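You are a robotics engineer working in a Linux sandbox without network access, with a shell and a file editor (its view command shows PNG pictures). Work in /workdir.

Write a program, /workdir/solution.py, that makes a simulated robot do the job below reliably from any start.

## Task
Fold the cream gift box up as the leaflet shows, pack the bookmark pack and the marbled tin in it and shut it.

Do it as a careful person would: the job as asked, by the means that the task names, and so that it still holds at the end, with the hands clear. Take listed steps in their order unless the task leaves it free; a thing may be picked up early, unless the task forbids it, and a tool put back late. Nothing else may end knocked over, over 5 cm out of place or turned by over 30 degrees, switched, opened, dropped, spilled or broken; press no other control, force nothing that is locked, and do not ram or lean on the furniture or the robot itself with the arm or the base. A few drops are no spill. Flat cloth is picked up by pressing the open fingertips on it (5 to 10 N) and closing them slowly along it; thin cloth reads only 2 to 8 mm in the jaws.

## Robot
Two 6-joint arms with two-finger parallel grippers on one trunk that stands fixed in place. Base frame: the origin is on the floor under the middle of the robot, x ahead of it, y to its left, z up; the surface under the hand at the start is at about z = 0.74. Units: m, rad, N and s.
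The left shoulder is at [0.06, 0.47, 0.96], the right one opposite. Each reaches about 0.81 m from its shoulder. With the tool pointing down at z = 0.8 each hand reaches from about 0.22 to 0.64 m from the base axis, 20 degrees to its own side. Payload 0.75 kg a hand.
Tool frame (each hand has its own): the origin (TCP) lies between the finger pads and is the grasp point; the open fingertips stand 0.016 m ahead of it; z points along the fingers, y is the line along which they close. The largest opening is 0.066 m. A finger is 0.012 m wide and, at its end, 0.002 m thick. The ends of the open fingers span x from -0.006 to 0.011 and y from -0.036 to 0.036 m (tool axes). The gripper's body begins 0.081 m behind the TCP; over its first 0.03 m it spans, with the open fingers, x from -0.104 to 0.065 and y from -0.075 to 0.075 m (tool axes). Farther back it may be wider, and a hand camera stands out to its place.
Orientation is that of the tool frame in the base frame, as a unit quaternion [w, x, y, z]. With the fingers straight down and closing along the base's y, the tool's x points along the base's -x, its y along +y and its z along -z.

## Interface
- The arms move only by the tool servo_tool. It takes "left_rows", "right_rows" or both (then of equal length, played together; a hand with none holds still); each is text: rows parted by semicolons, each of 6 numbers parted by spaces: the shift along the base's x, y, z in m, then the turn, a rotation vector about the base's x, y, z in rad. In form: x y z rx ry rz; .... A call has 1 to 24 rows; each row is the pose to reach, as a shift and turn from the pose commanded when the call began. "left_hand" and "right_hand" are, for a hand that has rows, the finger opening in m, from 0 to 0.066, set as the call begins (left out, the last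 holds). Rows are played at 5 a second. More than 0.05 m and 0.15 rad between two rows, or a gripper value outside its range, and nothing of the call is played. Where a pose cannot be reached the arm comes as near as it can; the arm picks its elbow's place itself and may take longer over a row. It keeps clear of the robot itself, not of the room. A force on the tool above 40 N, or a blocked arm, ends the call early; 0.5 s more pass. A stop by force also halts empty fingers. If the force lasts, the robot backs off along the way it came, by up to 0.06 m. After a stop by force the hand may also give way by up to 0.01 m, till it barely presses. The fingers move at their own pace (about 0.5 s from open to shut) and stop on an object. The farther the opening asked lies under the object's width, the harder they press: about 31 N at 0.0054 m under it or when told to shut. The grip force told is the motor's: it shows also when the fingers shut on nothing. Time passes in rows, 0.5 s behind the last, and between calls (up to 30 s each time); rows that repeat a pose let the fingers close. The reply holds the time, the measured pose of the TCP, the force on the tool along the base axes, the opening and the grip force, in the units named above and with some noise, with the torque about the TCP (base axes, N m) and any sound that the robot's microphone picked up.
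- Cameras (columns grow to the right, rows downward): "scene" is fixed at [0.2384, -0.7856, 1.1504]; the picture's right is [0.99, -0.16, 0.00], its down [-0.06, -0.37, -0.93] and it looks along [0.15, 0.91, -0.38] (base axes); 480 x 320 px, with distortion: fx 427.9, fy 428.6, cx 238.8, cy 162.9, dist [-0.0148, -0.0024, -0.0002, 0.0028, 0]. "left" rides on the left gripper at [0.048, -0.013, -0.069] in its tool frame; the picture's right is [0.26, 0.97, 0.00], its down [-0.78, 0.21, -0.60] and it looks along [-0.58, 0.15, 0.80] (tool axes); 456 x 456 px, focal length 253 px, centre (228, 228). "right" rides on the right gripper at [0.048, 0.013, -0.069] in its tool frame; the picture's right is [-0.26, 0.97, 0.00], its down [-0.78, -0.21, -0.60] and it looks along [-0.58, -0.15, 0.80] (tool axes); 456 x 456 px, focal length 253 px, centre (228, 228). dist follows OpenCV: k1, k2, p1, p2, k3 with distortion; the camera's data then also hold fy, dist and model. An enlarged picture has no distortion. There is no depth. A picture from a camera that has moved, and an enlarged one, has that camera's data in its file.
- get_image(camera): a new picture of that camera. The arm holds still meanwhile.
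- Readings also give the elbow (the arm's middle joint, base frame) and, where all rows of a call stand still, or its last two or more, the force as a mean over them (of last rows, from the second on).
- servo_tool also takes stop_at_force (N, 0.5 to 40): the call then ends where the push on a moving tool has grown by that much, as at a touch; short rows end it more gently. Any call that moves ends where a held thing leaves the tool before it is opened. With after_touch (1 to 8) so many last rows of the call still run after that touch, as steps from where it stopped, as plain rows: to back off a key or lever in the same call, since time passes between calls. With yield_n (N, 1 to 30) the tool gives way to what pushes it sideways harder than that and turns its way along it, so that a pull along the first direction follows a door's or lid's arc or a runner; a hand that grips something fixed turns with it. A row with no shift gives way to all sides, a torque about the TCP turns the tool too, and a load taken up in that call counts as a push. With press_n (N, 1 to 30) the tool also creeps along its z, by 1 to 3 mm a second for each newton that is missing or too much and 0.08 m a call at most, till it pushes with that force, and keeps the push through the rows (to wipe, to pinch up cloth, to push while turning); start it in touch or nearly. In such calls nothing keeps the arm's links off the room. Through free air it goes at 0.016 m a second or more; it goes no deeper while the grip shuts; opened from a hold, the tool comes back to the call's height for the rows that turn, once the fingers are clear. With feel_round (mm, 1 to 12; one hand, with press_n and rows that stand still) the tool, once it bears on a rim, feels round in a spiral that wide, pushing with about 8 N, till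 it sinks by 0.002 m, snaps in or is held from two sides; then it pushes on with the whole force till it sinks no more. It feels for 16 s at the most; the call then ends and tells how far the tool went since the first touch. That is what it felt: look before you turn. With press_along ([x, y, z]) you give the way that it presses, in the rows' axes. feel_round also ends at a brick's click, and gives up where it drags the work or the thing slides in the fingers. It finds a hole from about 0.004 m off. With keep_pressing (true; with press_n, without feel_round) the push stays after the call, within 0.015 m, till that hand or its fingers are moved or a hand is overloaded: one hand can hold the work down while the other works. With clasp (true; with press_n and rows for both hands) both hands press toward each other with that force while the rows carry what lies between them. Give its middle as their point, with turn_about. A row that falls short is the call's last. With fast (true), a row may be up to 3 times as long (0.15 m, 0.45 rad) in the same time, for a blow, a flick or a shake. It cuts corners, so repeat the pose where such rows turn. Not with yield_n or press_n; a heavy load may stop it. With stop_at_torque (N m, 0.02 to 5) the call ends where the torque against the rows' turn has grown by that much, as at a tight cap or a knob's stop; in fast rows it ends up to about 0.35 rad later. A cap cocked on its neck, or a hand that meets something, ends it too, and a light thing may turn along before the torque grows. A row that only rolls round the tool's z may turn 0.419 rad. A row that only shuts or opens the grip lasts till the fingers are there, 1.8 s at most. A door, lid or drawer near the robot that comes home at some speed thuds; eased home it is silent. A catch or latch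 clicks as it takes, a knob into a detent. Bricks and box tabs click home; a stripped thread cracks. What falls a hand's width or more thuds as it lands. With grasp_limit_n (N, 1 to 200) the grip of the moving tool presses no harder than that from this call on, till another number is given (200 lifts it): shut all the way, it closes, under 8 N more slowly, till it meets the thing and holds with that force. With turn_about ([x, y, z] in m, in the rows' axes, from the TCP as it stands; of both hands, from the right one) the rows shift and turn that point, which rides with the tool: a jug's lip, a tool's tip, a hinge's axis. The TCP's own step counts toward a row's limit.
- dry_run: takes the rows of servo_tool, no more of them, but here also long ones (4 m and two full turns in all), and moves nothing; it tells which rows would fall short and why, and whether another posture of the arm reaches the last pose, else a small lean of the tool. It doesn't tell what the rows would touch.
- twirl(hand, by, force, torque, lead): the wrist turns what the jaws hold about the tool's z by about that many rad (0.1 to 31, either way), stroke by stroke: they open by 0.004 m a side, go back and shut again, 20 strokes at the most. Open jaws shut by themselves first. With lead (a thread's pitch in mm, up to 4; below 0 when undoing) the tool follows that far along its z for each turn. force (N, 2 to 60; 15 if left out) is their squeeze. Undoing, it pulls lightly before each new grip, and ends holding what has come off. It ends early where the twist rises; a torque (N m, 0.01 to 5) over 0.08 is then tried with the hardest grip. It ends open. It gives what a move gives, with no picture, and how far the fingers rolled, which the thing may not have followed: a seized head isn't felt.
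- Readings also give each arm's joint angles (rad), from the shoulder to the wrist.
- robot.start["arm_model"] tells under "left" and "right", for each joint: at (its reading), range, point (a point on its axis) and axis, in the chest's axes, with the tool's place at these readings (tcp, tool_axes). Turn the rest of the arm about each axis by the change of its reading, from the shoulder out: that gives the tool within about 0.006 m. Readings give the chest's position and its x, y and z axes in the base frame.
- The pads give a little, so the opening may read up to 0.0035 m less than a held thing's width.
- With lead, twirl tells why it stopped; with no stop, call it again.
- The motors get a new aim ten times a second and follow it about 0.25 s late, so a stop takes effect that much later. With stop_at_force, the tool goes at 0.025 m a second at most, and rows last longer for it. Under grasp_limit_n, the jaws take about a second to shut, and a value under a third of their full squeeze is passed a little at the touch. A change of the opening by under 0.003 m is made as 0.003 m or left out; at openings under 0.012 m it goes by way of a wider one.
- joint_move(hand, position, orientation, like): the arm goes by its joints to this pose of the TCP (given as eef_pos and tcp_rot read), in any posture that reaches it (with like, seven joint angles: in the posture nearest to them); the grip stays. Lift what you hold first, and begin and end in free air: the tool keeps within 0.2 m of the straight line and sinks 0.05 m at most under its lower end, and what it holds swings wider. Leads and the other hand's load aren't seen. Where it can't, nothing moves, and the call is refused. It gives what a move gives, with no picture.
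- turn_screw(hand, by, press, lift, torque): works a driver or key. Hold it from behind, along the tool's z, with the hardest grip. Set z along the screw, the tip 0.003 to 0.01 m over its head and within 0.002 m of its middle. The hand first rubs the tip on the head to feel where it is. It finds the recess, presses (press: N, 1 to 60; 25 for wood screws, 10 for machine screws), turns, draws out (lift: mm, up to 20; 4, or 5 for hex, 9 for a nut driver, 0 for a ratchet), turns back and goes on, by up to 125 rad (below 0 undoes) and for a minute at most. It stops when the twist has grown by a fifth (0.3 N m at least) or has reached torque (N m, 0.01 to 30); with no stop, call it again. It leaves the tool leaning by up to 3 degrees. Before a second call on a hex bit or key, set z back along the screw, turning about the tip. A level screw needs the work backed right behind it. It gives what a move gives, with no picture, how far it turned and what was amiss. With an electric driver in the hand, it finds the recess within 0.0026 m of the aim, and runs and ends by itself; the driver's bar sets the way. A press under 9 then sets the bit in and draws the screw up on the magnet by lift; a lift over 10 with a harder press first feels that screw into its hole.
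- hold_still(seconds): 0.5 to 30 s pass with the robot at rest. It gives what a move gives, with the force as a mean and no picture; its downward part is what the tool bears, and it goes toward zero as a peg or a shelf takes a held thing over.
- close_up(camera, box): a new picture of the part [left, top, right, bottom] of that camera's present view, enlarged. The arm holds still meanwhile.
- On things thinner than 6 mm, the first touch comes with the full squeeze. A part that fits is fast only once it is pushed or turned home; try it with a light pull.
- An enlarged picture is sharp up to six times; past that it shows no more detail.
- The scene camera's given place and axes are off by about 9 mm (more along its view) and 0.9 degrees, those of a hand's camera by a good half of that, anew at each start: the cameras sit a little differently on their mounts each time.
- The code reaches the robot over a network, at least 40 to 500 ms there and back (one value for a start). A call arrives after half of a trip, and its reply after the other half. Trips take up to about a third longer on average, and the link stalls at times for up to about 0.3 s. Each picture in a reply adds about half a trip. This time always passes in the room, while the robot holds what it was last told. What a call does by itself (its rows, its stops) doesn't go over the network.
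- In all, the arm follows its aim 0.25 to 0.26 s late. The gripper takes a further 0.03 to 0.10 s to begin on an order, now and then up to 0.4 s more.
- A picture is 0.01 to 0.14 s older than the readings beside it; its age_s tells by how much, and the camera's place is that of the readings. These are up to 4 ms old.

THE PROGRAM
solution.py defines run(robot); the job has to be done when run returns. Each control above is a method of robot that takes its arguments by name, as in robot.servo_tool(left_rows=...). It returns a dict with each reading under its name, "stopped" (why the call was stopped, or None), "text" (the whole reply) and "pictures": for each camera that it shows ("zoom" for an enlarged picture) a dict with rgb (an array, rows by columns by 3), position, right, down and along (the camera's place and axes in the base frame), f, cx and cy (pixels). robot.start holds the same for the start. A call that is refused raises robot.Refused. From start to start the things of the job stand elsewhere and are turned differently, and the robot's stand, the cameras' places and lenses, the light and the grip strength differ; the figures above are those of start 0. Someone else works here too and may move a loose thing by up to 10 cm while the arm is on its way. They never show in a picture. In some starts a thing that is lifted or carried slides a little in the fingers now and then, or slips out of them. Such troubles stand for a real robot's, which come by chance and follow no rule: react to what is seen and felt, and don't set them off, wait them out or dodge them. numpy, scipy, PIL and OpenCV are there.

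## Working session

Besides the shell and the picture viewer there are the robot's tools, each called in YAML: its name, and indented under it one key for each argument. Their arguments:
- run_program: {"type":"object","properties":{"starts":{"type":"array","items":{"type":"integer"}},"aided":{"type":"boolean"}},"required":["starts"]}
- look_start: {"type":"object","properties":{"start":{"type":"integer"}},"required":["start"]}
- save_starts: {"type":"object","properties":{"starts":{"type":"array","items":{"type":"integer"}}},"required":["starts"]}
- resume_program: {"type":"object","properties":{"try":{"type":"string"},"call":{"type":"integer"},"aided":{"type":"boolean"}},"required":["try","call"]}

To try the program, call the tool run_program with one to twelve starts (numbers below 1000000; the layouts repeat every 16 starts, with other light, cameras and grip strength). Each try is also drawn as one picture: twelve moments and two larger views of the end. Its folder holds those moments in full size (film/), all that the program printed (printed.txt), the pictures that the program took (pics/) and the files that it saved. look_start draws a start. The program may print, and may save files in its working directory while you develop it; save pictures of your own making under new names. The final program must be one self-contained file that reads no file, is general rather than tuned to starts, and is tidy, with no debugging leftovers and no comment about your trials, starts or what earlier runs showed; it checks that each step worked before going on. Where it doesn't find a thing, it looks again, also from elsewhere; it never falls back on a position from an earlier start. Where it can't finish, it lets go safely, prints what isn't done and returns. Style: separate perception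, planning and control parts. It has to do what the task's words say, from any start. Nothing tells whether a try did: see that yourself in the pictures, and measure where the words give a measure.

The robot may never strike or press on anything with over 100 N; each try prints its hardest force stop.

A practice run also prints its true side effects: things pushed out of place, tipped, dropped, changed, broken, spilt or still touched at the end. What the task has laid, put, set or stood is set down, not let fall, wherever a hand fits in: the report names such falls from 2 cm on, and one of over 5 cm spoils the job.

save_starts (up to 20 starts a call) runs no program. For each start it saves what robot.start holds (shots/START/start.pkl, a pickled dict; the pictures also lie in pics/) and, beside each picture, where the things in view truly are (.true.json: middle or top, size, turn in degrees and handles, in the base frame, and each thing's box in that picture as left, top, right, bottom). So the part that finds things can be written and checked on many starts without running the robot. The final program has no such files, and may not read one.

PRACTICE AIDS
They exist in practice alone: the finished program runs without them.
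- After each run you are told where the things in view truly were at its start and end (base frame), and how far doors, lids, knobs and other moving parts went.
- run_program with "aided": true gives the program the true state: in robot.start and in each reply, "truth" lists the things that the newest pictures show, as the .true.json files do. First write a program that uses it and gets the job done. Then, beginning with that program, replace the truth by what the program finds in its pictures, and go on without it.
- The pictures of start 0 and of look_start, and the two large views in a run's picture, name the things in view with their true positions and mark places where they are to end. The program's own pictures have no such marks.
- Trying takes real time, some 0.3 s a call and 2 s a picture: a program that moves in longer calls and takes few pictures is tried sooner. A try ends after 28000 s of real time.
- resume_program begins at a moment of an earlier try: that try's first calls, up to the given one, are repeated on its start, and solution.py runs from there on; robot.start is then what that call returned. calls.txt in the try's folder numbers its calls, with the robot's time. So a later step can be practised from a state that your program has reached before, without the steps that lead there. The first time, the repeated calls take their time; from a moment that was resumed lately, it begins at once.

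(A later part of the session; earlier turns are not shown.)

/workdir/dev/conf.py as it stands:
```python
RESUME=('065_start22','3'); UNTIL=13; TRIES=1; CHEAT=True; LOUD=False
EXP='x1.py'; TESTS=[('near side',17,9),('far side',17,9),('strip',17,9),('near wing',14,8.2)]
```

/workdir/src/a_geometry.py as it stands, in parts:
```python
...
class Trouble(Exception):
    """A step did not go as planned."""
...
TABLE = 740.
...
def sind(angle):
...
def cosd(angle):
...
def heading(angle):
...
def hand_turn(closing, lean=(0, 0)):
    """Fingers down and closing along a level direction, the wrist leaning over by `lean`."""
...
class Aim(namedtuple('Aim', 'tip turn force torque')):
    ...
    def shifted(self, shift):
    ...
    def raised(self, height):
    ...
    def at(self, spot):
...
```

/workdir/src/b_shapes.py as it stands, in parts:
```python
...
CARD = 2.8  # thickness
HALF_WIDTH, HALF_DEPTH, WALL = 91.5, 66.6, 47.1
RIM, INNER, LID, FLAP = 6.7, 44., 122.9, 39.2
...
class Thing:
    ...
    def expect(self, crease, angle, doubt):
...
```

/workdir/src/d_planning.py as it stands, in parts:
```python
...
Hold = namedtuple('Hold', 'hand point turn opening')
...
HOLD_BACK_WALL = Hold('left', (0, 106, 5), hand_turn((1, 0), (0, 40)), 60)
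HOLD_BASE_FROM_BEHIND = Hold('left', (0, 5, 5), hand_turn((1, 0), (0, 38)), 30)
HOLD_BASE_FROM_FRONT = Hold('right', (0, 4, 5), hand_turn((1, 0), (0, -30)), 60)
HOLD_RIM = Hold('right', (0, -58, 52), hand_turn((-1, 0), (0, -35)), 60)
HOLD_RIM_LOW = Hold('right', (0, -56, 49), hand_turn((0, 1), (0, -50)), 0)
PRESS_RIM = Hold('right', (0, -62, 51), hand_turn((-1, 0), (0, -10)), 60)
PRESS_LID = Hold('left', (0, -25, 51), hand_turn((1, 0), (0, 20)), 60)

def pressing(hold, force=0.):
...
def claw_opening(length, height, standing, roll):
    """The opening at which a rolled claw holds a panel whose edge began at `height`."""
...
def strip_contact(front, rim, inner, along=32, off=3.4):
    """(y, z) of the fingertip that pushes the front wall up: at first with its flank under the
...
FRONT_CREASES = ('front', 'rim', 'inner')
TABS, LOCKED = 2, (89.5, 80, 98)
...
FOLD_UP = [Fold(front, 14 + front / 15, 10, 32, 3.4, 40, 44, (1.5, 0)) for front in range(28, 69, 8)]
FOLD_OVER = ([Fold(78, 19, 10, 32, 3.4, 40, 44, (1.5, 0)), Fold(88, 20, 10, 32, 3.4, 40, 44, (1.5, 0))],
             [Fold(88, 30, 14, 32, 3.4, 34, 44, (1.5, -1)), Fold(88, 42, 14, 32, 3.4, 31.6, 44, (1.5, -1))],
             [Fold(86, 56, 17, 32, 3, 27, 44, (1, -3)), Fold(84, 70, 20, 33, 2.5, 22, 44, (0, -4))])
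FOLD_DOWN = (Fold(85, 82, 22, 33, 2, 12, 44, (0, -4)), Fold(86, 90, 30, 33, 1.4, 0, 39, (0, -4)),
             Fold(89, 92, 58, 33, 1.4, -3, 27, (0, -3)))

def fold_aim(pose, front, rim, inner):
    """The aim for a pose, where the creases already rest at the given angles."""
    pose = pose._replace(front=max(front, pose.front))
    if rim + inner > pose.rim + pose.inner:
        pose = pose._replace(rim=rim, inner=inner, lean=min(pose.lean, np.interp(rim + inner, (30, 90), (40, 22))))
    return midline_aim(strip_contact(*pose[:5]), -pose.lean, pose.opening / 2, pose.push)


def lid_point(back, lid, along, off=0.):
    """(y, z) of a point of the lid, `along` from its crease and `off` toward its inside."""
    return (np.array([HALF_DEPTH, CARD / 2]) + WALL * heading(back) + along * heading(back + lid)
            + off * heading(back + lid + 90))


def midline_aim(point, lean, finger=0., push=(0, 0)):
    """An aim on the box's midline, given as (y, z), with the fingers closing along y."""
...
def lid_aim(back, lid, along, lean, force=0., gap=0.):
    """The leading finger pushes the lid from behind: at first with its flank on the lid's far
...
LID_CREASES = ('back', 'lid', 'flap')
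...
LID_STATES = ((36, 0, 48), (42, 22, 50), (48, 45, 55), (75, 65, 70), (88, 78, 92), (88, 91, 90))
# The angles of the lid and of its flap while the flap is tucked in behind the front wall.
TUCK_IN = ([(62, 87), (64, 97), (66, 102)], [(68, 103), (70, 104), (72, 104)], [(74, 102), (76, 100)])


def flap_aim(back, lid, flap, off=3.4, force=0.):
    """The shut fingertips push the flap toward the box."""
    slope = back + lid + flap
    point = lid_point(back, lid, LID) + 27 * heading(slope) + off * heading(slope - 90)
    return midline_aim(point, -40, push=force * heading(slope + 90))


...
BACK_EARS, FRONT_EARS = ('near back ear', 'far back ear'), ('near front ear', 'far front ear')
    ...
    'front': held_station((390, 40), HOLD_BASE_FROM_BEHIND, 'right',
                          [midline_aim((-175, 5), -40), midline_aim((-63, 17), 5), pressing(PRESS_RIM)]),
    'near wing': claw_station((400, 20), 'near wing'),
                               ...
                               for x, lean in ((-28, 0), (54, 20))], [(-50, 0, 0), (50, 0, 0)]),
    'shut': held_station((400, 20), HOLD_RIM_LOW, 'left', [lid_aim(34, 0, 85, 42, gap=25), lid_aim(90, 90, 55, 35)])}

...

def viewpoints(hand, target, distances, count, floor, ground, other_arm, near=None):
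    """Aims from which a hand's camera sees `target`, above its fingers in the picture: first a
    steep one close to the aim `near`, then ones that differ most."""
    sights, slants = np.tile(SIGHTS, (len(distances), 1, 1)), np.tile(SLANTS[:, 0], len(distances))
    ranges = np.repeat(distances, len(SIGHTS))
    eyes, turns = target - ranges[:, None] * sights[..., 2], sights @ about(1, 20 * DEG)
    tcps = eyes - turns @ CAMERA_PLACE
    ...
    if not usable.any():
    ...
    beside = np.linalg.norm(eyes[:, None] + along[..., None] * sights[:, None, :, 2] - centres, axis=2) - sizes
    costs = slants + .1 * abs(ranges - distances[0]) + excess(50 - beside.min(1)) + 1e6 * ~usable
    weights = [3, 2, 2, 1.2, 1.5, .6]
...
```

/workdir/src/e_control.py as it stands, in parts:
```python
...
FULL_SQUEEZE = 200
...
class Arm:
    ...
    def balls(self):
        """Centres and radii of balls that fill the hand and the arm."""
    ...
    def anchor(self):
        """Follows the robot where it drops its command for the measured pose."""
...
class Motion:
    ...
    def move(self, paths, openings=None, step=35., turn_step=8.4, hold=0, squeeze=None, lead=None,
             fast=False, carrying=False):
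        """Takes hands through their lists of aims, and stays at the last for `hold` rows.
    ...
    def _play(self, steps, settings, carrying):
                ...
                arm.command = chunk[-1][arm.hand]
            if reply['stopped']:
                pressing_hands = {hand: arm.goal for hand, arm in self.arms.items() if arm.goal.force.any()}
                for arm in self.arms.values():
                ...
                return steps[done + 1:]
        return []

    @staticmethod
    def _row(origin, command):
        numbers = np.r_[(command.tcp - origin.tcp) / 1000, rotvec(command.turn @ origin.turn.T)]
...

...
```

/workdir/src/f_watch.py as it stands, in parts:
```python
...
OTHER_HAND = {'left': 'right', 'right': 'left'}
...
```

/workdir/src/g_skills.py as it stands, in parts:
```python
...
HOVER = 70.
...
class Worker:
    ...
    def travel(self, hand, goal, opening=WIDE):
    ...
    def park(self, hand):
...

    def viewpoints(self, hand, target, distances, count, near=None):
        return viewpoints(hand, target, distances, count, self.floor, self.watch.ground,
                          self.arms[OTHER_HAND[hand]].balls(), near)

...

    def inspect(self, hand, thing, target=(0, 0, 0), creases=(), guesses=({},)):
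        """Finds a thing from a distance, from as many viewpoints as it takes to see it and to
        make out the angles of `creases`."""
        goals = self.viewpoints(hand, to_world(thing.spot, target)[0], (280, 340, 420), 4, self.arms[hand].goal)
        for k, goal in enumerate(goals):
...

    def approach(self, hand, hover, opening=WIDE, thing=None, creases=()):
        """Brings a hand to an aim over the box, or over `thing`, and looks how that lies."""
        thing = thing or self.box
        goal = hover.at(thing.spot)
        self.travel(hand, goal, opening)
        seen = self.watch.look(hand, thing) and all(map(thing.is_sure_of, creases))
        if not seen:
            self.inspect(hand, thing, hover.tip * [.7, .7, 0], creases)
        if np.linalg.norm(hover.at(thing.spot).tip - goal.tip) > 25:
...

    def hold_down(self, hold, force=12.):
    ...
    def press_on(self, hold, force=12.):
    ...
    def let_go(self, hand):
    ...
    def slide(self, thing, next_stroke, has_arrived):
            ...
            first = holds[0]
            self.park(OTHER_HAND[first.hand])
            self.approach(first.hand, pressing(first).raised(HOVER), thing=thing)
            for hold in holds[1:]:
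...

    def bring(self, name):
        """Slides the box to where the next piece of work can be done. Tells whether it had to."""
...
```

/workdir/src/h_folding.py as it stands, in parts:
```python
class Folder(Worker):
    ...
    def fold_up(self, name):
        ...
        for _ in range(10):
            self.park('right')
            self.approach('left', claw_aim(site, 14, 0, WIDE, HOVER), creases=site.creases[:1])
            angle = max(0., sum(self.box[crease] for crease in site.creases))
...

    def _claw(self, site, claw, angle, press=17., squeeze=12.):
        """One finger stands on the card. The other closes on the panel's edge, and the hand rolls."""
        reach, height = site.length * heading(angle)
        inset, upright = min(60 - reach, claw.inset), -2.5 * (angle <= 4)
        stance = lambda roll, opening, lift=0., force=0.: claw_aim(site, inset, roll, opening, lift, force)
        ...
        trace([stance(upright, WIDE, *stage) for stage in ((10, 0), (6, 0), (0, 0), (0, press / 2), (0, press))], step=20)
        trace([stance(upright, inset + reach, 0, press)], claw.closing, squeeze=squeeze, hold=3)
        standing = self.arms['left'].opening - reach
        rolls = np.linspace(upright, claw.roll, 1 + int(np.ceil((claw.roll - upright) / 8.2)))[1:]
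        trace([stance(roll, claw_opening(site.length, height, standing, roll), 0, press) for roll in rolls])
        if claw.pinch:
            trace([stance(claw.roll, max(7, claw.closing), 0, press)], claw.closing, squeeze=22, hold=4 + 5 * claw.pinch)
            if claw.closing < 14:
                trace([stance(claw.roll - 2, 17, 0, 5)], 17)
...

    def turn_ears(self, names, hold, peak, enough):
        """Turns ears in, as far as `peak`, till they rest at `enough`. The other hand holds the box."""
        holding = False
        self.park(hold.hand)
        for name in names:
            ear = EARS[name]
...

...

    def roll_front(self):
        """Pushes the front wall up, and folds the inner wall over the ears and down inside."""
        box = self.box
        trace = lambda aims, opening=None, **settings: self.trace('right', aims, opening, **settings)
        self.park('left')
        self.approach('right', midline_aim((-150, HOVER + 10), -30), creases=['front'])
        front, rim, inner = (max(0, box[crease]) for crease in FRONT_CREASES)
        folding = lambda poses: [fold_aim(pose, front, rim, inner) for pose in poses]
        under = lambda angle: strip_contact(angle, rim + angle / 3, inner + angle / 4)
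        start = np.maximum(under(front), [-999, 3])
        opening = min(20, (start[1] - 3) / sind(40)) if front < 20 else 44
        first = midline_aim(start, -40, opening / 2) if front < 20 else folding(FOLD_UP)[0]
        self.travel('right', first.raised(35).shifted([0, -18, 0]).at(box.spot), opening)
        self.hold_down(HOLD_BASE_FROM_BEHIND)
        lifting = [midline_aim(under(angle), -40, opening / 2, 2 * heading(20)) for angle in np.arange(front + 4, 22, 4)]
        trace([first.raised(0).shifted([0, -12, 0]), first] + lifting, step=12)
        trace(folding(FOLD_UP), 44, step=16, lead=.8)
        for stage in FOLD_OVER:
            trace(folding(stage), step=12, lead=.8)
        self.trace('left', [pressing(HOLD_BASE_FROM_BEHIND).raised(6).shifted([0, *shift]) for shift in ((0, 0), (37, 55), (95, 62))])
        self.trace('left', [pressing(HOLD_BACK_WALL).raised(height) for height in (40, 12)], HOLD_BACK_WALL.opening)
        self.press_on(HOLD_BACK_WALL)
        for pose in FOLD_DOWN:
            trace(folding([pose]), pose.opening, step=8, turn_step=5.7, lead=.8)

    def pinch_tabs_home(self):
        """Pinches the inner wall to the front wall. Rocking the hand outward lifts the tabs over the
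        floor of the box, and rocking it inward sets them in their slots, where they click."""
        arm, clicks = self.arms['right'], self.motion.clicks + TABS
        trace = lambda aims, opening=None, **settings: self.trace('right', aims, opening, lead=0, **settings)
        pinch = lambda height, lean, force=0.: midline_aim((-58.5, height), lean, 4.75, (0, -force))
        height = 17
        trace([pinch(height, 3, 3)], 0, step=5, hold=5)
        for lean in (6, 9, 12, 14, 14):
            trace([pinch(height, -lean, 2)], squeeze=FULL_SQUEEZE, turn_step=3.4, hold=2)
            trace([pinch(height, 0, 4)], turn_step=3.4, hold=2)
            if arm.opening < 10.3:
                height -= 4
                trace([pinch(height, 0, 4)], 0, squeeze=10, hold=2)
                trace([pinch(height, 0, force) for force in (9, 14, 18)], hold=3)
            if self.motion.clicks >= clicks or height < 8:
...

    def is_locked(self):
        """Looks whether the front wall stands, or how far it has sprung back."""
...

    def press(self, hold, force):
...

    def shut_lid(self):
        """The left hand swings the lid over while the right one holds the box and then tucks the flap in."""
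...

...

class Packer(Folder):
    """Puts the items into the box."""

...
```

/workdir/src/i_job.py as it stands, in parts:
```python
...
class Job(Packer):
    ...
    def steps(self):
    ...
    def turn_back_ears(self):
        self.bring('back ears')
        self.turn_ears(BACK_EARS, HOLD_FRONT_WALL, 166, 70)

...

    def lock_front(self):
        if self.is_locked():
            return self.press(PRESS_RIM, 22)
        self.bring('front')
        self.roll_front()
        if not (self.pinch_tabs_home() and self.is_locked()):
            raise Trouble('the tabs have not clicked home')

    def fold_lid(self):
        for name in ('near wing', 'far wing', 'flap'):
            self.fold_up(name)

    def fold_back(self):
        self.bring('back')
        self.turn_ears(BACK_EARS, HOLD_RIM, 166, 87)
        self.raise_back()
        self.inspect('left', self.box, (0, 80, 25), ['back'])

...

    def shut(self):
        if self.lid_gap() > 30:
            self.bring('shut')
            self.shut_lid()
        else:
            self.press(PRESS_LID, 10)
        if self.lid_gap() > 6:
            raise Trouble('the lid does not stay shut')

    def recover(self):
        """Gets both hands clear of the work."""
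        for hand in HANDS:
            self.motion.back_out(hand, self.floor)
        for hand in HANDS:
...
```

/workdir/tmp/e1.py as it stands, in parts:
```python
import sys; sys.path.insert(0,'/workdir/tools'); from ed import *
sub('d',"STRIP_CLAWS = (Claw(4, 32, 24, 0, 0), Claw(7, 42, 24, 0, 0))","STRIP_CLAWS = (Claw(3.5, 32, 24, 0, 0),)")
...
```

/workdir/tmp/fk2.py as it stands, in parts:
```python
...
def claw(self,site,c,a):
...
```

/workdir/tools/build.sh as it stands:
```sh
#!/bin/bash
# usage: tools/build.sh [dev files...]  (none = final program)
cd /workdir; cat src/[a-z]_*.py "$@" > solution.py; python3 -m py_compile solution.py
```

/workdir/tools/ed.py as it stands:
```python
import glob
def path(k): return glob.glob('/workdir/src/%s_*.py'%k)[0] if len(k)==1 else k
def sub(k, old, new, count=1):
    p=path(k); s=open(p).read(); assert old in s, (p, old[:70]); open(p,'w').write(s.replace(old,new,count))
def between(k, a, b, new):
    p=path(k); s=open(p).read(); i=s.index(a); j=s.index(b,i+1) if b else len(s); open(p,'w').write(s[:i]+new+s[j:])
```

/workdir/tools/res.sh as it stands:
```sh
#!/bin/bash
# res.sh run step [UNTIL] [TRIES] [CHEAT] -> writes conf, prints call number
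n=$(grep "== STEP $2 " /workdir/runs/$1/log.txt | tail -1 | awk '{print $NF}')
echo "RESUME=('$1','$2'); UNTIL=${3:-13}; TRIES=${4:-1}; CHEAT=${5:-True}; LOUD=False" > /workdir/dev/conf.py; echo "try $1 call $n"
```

```bash
cd /workdir; python3 - <<'E'
import sys; sys.path.insert(0,'/workdir/tools')
from ed import *
# claws
sub('h','''            self.park('right')
            self.approach('left', claw_aim''','''            self.approach('left', claw_aim''')
sub('h','def _claw(self, site, claw, angle, press=17., squeeze=12.):','def _claw(self, site, claw, angle, press=15.5):')
sub('h','-2.5 * (angle <= 4)','-2.5 * (angle < 22)')
sub('h','claw.closing, squeeze=squeeze, hold=3)','claw.closing, squeeze=9, hold=3)')
sub('h','''        trace([stance(roll, claw_opening(site.length, height, standing, roll), 0, press) for roll in rolls])
''','''        trace([stance(roll, max(claw.closing, claw_opening(site.length, height, standing, roll)), 0, press) for roll in rolls])
''')
sub('h','''            trace([stance(claw.roll, max(7, claw.closing), 0, press)], claw.closing, squeeze=22, hold=4 + 5 * claw.pinch)
''','''            openings = np.linspace(self.arms['left'].opening, max(7, claw.closing), 5)
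            trace([stance(claw.roll, opening, 0, .8 * press) for opening in openings], claw.closing, squeeze=22, hold=5 * claw.pinch)
''')
sub('h','''        holding = False
        self.park(hold.hand)
''','''        holding = False
''')
between('h','    def roll_front(self):','    def is_locked(self):','''    def roll_front(self):
        """Pushes the front wall up, and folds the inner wall over the ears and down inside."""
        self.approach('right', midline_aim((-150, HOVER + 10), -30), creases=['front'])
        front, rim, inner = (max(0, self.box[crease]) for crease in FRONT_CREASES)
        if rim + inner > 70:
            self._stand_front_up(front)
        else:
            self._fold_front_over(front, rim, inner)
        self.trace('left', [pressing(HOLD_BASE_FROM_BEHIND).raised(6).shifted([0, *shift]) for shift in ((0, 0), (37, 55), (95, 62))])
        self.trace('left', [pressing(HOLD_BACK_WALL).raised(height) for height in (40, 12)], HOLD_BACK_WALL.opening)
        self.press_on(HOLD_BACK_WALL)
        for pose in FOLD_DOWN:
            self.trace('right', [fold_aim(pose)], pose.opening, step=8, turn_step=5.7, lead=.8)

    def _fold_front_over(self, front, rim, inner):
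        trace = lambda aims, opening=None, **settings: self.trace('right', aims, opening, **settings)
        folding = lambda poses: [fold_aim(pose, front, rim, inner) for pose in poses]
        under = lambda angle: strip_contact(angle, rim + angle / 3, inner + angle / 4)
        start = np.maximum(under(front), [-999, 3])
        opening = min(20, (start[1] - 3) / sind(40)) if front < 20 else 44
        first = midline_aim(start, -40, opening / 2) if front < 20 else folding(FOLD_UP)[0]
        self.travel('right', first.raised(35).shifted([0, -18, 0]).at(self.box.spot), opening)
        self.hold_down(HOLD_BASE_FROM_BEHIND)
        lifting = [midline_aim(under(angle), -40, opening / 2, 2 * heading(20)) for angle in np.arange(front + 4, 22, 4)]
        trace([first.raised(0).shifted([0, -12, 0]), first] + lifting, step=12)
        trace(folding(FOLD_UP), 44, step=16, lead=.8)
        for stage in FOLD_OVER:
            trace(folding(stage), step=12, lead=.8)

    def _stand_front_up(self, front):
        """Raises a front wall whose inner wall is folded over already."""
        angles = np.linspace(min(front, 80), 85, 6)
        outside = wall_aim(angles[0]).shifted([0, -14, 0])
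        self.travel('right', outside.raised(40).at(self.box.spot), 44)
        self.hold_down(HOLD_BASE_FROM_BEHIND)
        self.trace('right', [outside.raised(10), outside.raised(4)] + [wall_aim(angle, 1.5) for angle in angles], step=12, lead=.8)

    def pinch_tabs_home(self):
        """Pinches the inner wall to the front wall. Rocking the hand outward lifts the tabs over the
        floor of the box. Once the walls lie together, the tabs are worked down into their slots."""
        arm, height = self.arms['right'], 19
        trace = lambda aims, opening=None, **settings: self.trace('right', aims, opening, lead=0, **settings)
        pinch = lambda lean, force=0.: midline_aim((-58.5, height), lean, 4.75, (0, -force))
        trace([pinch(3, 3)], 0, step=5, hold=5)
        for _ in range(9):
            if self.tabs_are_home() or height < 8:
                break
            trace([pinch(-np.interp(arm.opening, (9, 16), (5, 15)), 2)], squeeze=FULL_SQUEEZE, turn_step=3.4, hold=3)
            trace([pinch(0, 1)], turn_step=3.4, hold=3)
            if arm.opening < 10 and not self.tabs_are_home():
                trace([pinch(5, 7), pinch(0, 4)], turn_step=2, hold=1)
                height -= 4
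                if not self.tabs_are_home():
                    trace([pinch(0, force) for force in (4, 4, 8, 12)], 0, squeeze=14, hold=2)
        height = arm.pose.tip[2] - TABLE
        trace([pinch(0)], hold=1)
        trace([pinch(0)], 24, squeeze=FULL_SQUEEZE, hold=3)
        self.let_go('right')
        self.let_go('left')

    def tabs_are_home(self):
        return self.motion.clicks >= TABS

''')
sub('h','def is_locked(self):','def front_stands(self):')
between('h','    def shut_lid(self):','class Packer','''    def swing_lid(self):
        """The left hand swings the lid over while the right one holds the box."""
        left = lambda aims: self.trace('left', aims, lead=.8)
        back, lid = self.box['back'], self.box['lid']
        upright = max(22, lid)
        self.travel('left', lid_aim(back, lid, 85, 42, gap=25).at(self.box.spot))
        self.hold_down(HOLD_RIM_LOW, 13)
        left([lid_aim(back, lid, 85, 42, gap=5)]
             + [lid_aim(back + (82 - back) * part, lid + (upright - lid) * part, 85 + 3 * part, 42, 1.2 * part)
                for part in np.linspace(0, 1, 8)])
        left([lid_aim(82 + 8 * min(1, 3 * part), max(upright, 22 + 28 * part), 88 - 36 * part, 42 - 7 * part, 1.5 + 1.5 * part)
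              for part in np.linspace(0, 1, 8)[1:]])
        left([lid_aim(90, 54, 55, 35, 3), lid_aim(90, 58, 59, 35, 3), lowering_aim(62)])
        self.trace('right', [midline_aim((-55, height), -50) for height in (52, 57)], hold=1)
        self.trace('right', [midline_aim((-100, 62), -50), BEFORE_FLAP])

    def catch_lid(self):
        """The left hand comes down on a lid that stands ajar."""
        lid = self.box['back'] + self.box['lid'] - 90
        self.travel('right', BEFORE_FLAP.at(self.box.spot), 0)
        self.travel('left', lowering_aim(lid, 0).shifted([0, 12, 25]).at(self.box.spot))
        self.trace('left', [lowering_aim(lid, 0).shifted([0, 6, 6]), lowering_aim(62, 0)], step=10)

    def tuck_flap(self):
        """The right hand guides the flap in behind the front wall as the left one lowers the lid."""
        left = lambda aims: self.trace('left', aims, lead=.8)
        right = lambda aims, **settings: self.trace('right', aims, **settings)
        flap, arm = min(self.box['flap'], 55), self.arms['left']
        for farther in (3, 10, 17):
            tucking = lambda lid, angle: flap_aim(lid, angle, force=(angle - flap) / 14)
            right([flap_aim(62, flap, 16)])
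            right([tucking(60, angle) for angle in np.linspace(flap, 77, 4)], lead=.8)
            for stage in TUCK_IN:
                self.motion.move({'left': [lowering_aim(lid, backing=3).at(self.box.spot) for lid, _ in stage],
                                  'right': [tucking(lid, angle + farther).at(self.box.spot) for lid, angle in stage]}, lead=.8)
            left([lowering_aim(lid, backing=2) for lid in (79, 82, 84)])
            is_in = arm.pose.tip[2] - arm.goal.tip[2] < 4.5
            right([midline_aim(point, -40) for point in ((-75, 62), (-110, 80))])
            if is_in:
                left([lowering_aim(lid, 5) for lid in (87, 89, 91)])
                break
            self.trace('left', [lowering_aim(lid) for lid in (70, 62)])
            right([BEFORE_FLAP])
        self.motion.move({'left': [arm.goal.raised(10), arm.goal.raised(40).shifted([0, 20, 0]), arm.goal.raised(90).shifted([0, 40, 0])]})

    def lid_gap(self):
        """Looks by how many degrees the lid stands open."""
        self.park('left')
        for crease, angle in zip(LID_CREASES, LID_STATES[2]):
            self.box.expect(crease, angle, 5)
        self.inspect('right', self.box, (0, 0, 45), ['back', 'lid'], [dict(zip(LID_CREASES, state)) for state in LID_STATES], 36)
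        return 180 - self.box['back'] - self.box['lid']


''')
sub('d','''def fold_aim(pose, front, rim, inner):''','''def fold_aim(pose, front=0., rim=0., inner=0.):''')
sub('d','''def lid_point(back''','''def wall_aim(front, force=0.):
    """The trailing finger pushes the front wall from outside, and the leading one stays above it."""
    point = np.array([-HALF_DEPTH, CARD / 2]) + 36 * heading(180 - front) + 2.5 * heading(270 - front)
    return midline_aim(point, -np.interp(front, (60, 85), (42, 30)), -22, force * heading(90 - front))


def lid_point(back''')
between('d','def flap_aim(','# ====','''BEFORE_FLAP = midline_aim((-110, 120), -45)


def lowering_aim(lid, force=3.5, backing=0.):
    """The leading finger presses on the lid, and the trailing one stands behind the back wall."""
    goal = lid_aim(90, lid, (52.8 + 3.4 * cosd(lid)) / sind(lid), 35, force)
    return goal._replace(force=goal.force - [0, backing, 0])


def flap_aim(lid, flap, off=3.4, force=0.):
    """The shut fingertips push the flap toward the box."""
    slope = 90 + lid + flap
    point = lid_point(90, lid, LID) + 27 * heading(slope) + off * heading(slope - 90)
    return midline_aim(point, -40, push=force * heading(slope + 90))


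''')
sub('d',"(76, 100)])\n\n\nBEFORE","(76, 100)])\nBEFORE")
sub('d',"PRESS_RIM = Hold('right', (0, -62, 51), hand_turn((-1, 0), (0, -10)), 60)\nPRESS_LID = Hold('left', (0, -25, 51), hand_turn((1, 0), (0, 20)), 60)","PRESS_LID = Hold('right', (0, -35, 51), hand_turn((-1, 0), (0, -20)), 60)")
sub('d',"[midline_aim((-175, 5), -40), midline_aim((-63, 17), 5), pressing(PRESS_RIM)]","[midline_aim((-175, 5), -40), midline_aim((-63, 17), 5)]")
sub('d',"lid_aim(90, 90, 55, 35)])}","lowering_aim(90)])}")
sub('d',"other_arm, near=None):","other_arm, near=None, slant=0.):")
sub('d','''first a
    steep one close to the aim `near`, then ones that differ most."""''','''first one
    at about that `slant` and close to the aim `near`, then ones that differ most."""''')
sub('d',"costs = slants + .1","costs = abs(slants - slant) * (1 + 2 * (slants < slant)) + .1")
sub('g','count, near=None):','count, near=None, slant=0.):')
sub('g','.balls(), near)','.balls(), near, slant)')
sub('g','creases=(), guesses=({},)):','creases=(), guesses=({},), slant=0.):')
sub('g','4, self.arms[hand].goal)','4, self.arms[hand].goal, slant)')
sub('g','''        goal = hover.at(thing.spot)
        self.travel(hand, goal, opening)
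''','''        goal = hover.at(thing.spot)
        if not self.arms[OTHER_HAND[hand]].goal.force.any():
            self.park(OTHER_HAND[hand])
        self.travel(hand, goal, opening)
''')
sub('g','''            self.park(OTHER_HAND[first.hand])
            self.approach(''','''            self.approach(''')
sub('i','HOLD_FRONT_WALL, 166, 70)','HOLD_FRONT_WALL, 166, 80)')
between('i','    def lock_front(self):','    def fold_lid','''    def lock_front(self):
        if not self.front_stands():
            self.motion.clicks = 0
        if not self.tabs_are_home():
            self.bring('front')
            self.roll_front()
            self.pinch_tabs_home()
            if not (self.tabs_are_home() and self.front_stands()):
                raise Trouble('the tabs have not clicked home')

''')
sub('i','''        self.turn_ears(BACK_EARS, HOLD_RIM, 166, 87)
''','')
between('i','    def shut(self):','    def recover','''    def shut(self):
        gap = self.lid_gap()
        if gap > 11:
            self.bring('shut')
            self.approach('right', pressing(HOLD_RIM_LOW).raised(45) if gap > 35 else BEFORE_FLAP, creases=['back'])
            self.swing_lid() if gap > 35 else self.catch_lid()
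            self.tuck_flap()
        else:
            self.press(PRESS_LID, 10)
        if self.lid_gap() > 6:
            raise Trouble('the lid does not stay shut')

''')
sub('d',"HOLD_RIM = Hold('right', (0, -58, 52), hand_turn((-1, 0), (0, -35)), 60)\n","")
between('e',"            if reply['stopped']:\n                pressing_hands","        return []",'''            cut = reply['stopped'] or ''.join(re.findall('hand out of reach.*', reply['text']))
            if cut:
                row = first + int(re.search(r'row (\\d+)|$', cut).group(1) or len(chunk)) - 1
                return self._resume(steps[owners[min(row, len(rows) - 1)]:], reply['stopped'], carrying)
''')
sub('e','''    @staticmethod
    def _row(''','''    def _resume(self, steps, stop, carrying):
        """The steps to go on with after the robot has cut a call short at the first of them."""
        pressing_hands = {hand: arm.goal for hand, arm in self.arms.items() if arm.goal.force.any()}
        for arm in self.arms.values():
            arm.anchor()
        if stop and (carrying or 'left the tool' not in stop):
            raise Trouble(stop)
        if not stop:
            for hand, goal in steps.pop(0).items():
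                if self.arms[hand].is_flipped or np.linalg.norm(self.arms[hand].goal.tip - goal.tip) > 25:
                    raise Trouble('the %s hand does not reach its aim' % hand)
        return [{**pressing_hands, **goals} for goals in steps]

    @staticmethod
    def _row(''')
E
grep -n "class Aim\|Aim = " -A32 src/a_geometry.py | head -60
```

```text
144:class Aim(namedtuple('Aim', 'tip turn force torque')):
145-    """A goal for a hand: the point between the fingertips, the tool's axes, and the force
146-    and the torque about the TCP (N m) that the hand is to exert there."""
147-
148-    @property
149-    def tcp(self):
150-        return self.tip - self.turn @ TIP
151-
152-    def shifted(self, shift):
153-        return self._replace(tip=self.tip + shift)
154-
155-    def raised(self, height):
156-        return aim(self.tip + height * UP, self.turn)
157-
158-    def at(self, spot):
159-        axes, origin = frame_of(spot)
160-        return Aim(axes @ self.tip + origin, axes @ self.turn, axes @ self.force, axes @ self.torque)
161-
162-    def toward(self, other, part):
163-        turn = rotation(rotvec(other.turn @ self.turn.T) * part) @ self.turn
164-        mix = lambda a, b: a + (b - a) * part
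165-        return Aim(mix(self.tip, other.tip), turn, mix(self.force, other.force),
166-                   mix(self.torque, other.torque))
167-
168-
169-def aim(point, turn, finger=0., push=(0, 0, 0)):
170-    """Puts on `point` the fingertip that lies `finger` off the middle, along the closing axis."""
171-    push = np.asarray(push, float)
172-    lever = turn @ (TIP + [0, finger, 0]) / 1000
173-    return Aim(np.asarray(point, float) - finger * turn[:, 1], turn, push, np.cross(lever, push))
174-
175-
176-def aim_of_tool(tcp, turn):
```

```bash
cd /workdir; python3 - <<'E'
import sys; sys.path.insert(0,'/workdir/tools')
from ed import *
sub('h','for lid in (79, 82, 84)])','for lid in (79, 82)])')
sub('h','arm.goal.tip[2] < 4.5','arm.goal.tip[2] < 3.8')
E
tools/res.sh 065_start28 12 13 1 False; tools/build.sh dev/h1.py; python3 -m pyflakes solution.py 2>/dev/null | head
```

```text
try 065_start28 call 555
```

resume_program:
  try: "065_start28"
  call: 555
  aided: true

```text
start 28: the program ran to its end; ended at 1007 s after 41 calls; force stops 2, the hardest at 48 N; side effects: none; picture: runs/067_start28/film.png
truly, at the start (base frame, m): cream gift box middle [0.387, 0.029, 0.741], turned 2.0 degrees; bookmark pack middle [0.295, -0.261, 0.749], turned -161.0 degrees; cream gift box inside top [0.387, 0.031, 0.743], turned 2.0 degrees; marbled tin middle [0.39, -0.251, 0.75], turned 44.0 degrees; cream gift box left side middle [0.272, 0.026, 0.741], turned to 0.0 degrees (shut 90.0, open 0.0); cream gift box left back ear middle [0.269, 0.115, 0.741], turned to 0.0 degrees (shut 90.0, open 0.0); cream gift box back wall middle [0.384, 0.119, 0.741], turned to -0.0 degrees (shut 90.0, open 0.0); cream gift box left front ear middle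 [0.274, -0.067, 0.741], turned to -0.0 degrees (shut 90.0, open 0.0); cream gift box left lid wing middle [0.277, 0.204, 0.741], turned to 0.0 degrees (shut 90.0, open 0.0); cream gift box front wall middle [0.389, -0.061, 0.741], turned to -0.0 degrees (shut 90.0, open 0.0); cream gift box wall top middle [0.39, -0.088, 0.741], turned to -0.0 degrees (shut 90.0, open 0.0); cream gift box lid middle [0.382, 0.204, 0.741], turned to -0.0 degrees (shut 90.0, open 0.0); cream gift box inner wall middle [0.391, -0.115, 0.741], turned to 0.0 degrees (shut 90.0, open 0.0); cream gift box right side middle [0.502, 0.032, 0.741], turned to 0.0 degrees (shut 90.0, open 0.0); cream gift box right back ear middle [0.499, 0.122, 0.741], turned to 0.0 degrees (shut 90.0, open 0.0); cream gift box right front ear middle [0.504, -0.06, 0.741], turned to -0.0 degrees (shut 90.0, open 0.0)
truly, at the end (base frame, m): cream gift box middle [0.384, 0.008, 0.741], turned 1.0 degrees; bookmark pack middle [0.357, 0.008, 0.752], turned -89.0 degrees; cream gift box inside top [0.384, 0.01, 0.743], turned 1.0 degrees; marbled tin middle [0.44, 0.011, 0.753], turned 66.0 degrees; cream gift box lid flap middle [0.383, 0.063, 0.909], turned to 48.0 degrees (shut 90.0, open 0.0); cream gift box lid middle [0.383, 0.092, 0.839], turned to 50.0 degrees (shut 90.0, open 0.0); cream gift box left lid wing middle [0.296, 0.073, 0.838], turned to 89.4 degrees (shut 90.0, open 0.0); cream gift box right lid wing middle [0.468, 0.076, 0.838], turned to 96.4 degrees (shut 90.0, open 0.0); cream gift box back wall middle [0.383, 0.09, 0.76], turned to 51.4 degrees (shut 90.0, open 0.0); cream gift box left back ear middle [0.317, 0.071, 0.765], turned to 89.1 degrees (shut 90.0, open 0.0); cream gift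 box wall top middle [0.385, -0.055, 0.789], turned to 83.9 degrees (shut 90.0, open 0.0); cream gift box left front ear middle [0.323, -0.056, 0.766], turned to 89.6 degrees (shut 90.0, open 0.0); cream gift box front wall middle [0.385, -0.058, 0.765], turned to 89.4 degrees (shut 90.0, open 0.0); cream gift box right back ear middle [0.448, 0.074, 0.765], turned to 88.4 degrees (shut 90.0, open 0.0); cream gift box inner wall middle [0.385, -0.051, 0.766], turned to 95.2 degrees (shut 90.0, open 0.0); cream gift box right front ear middle [0.448, -0.054, 0.766], turned to 89.6 degrees (shut 90.0, open 0.0)
truly, parts that move: cream gift box left side turns from 90 (shut) to 0 (open) degrees: 0 at the start, 0 to 146 on the way, 88.9 at the end; cream gift box left back ear turns from 90 (shut) to 0 (open) degrees: 0 at the start, -27.5 to 161.6 on the way, 89.1 at the end; cream gift box back wall turns from 90 (shut) to 0 (open) degrees: -0 at the start, -4.5 to 90.6 on the way, 51.4 at the end; cream gift box left front ear turns from 90 (shut) to 0 (open) degrees: -0 at the start, -27.6 to 152.7 on the way, 89.6 at the end; cream gift box left lid wing turns from 90 (shut) to 0 (open) degrees: 0 at the start, 0 to 163.1 on the way, 89.4 at the end; cream gift box front wall turns from 90 (shut) to 0 (open) degrees: -0 at the start, -1.5 to 91 on the way, 89.4 at the end; cream gift box wall top turns from 90 (shut) to 0 (open) degrees: -0 at the start, -0.1 to 98 on the way, 83.9 at the end; cream gift box lid turns from 90 (shut) to 0 (open) degrees: -0 at the start, -0.2 to 87.9 on the way, 50 at the end
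Trouble: the lid does not stay shut @594
FAILED 12 shut the box @ 596  fr=89 ri=84 in=95 ba=51 li=50 fl=48 nfe=90 nbe=89 nw=89 ffe=90 fbe=88 fw=96
```

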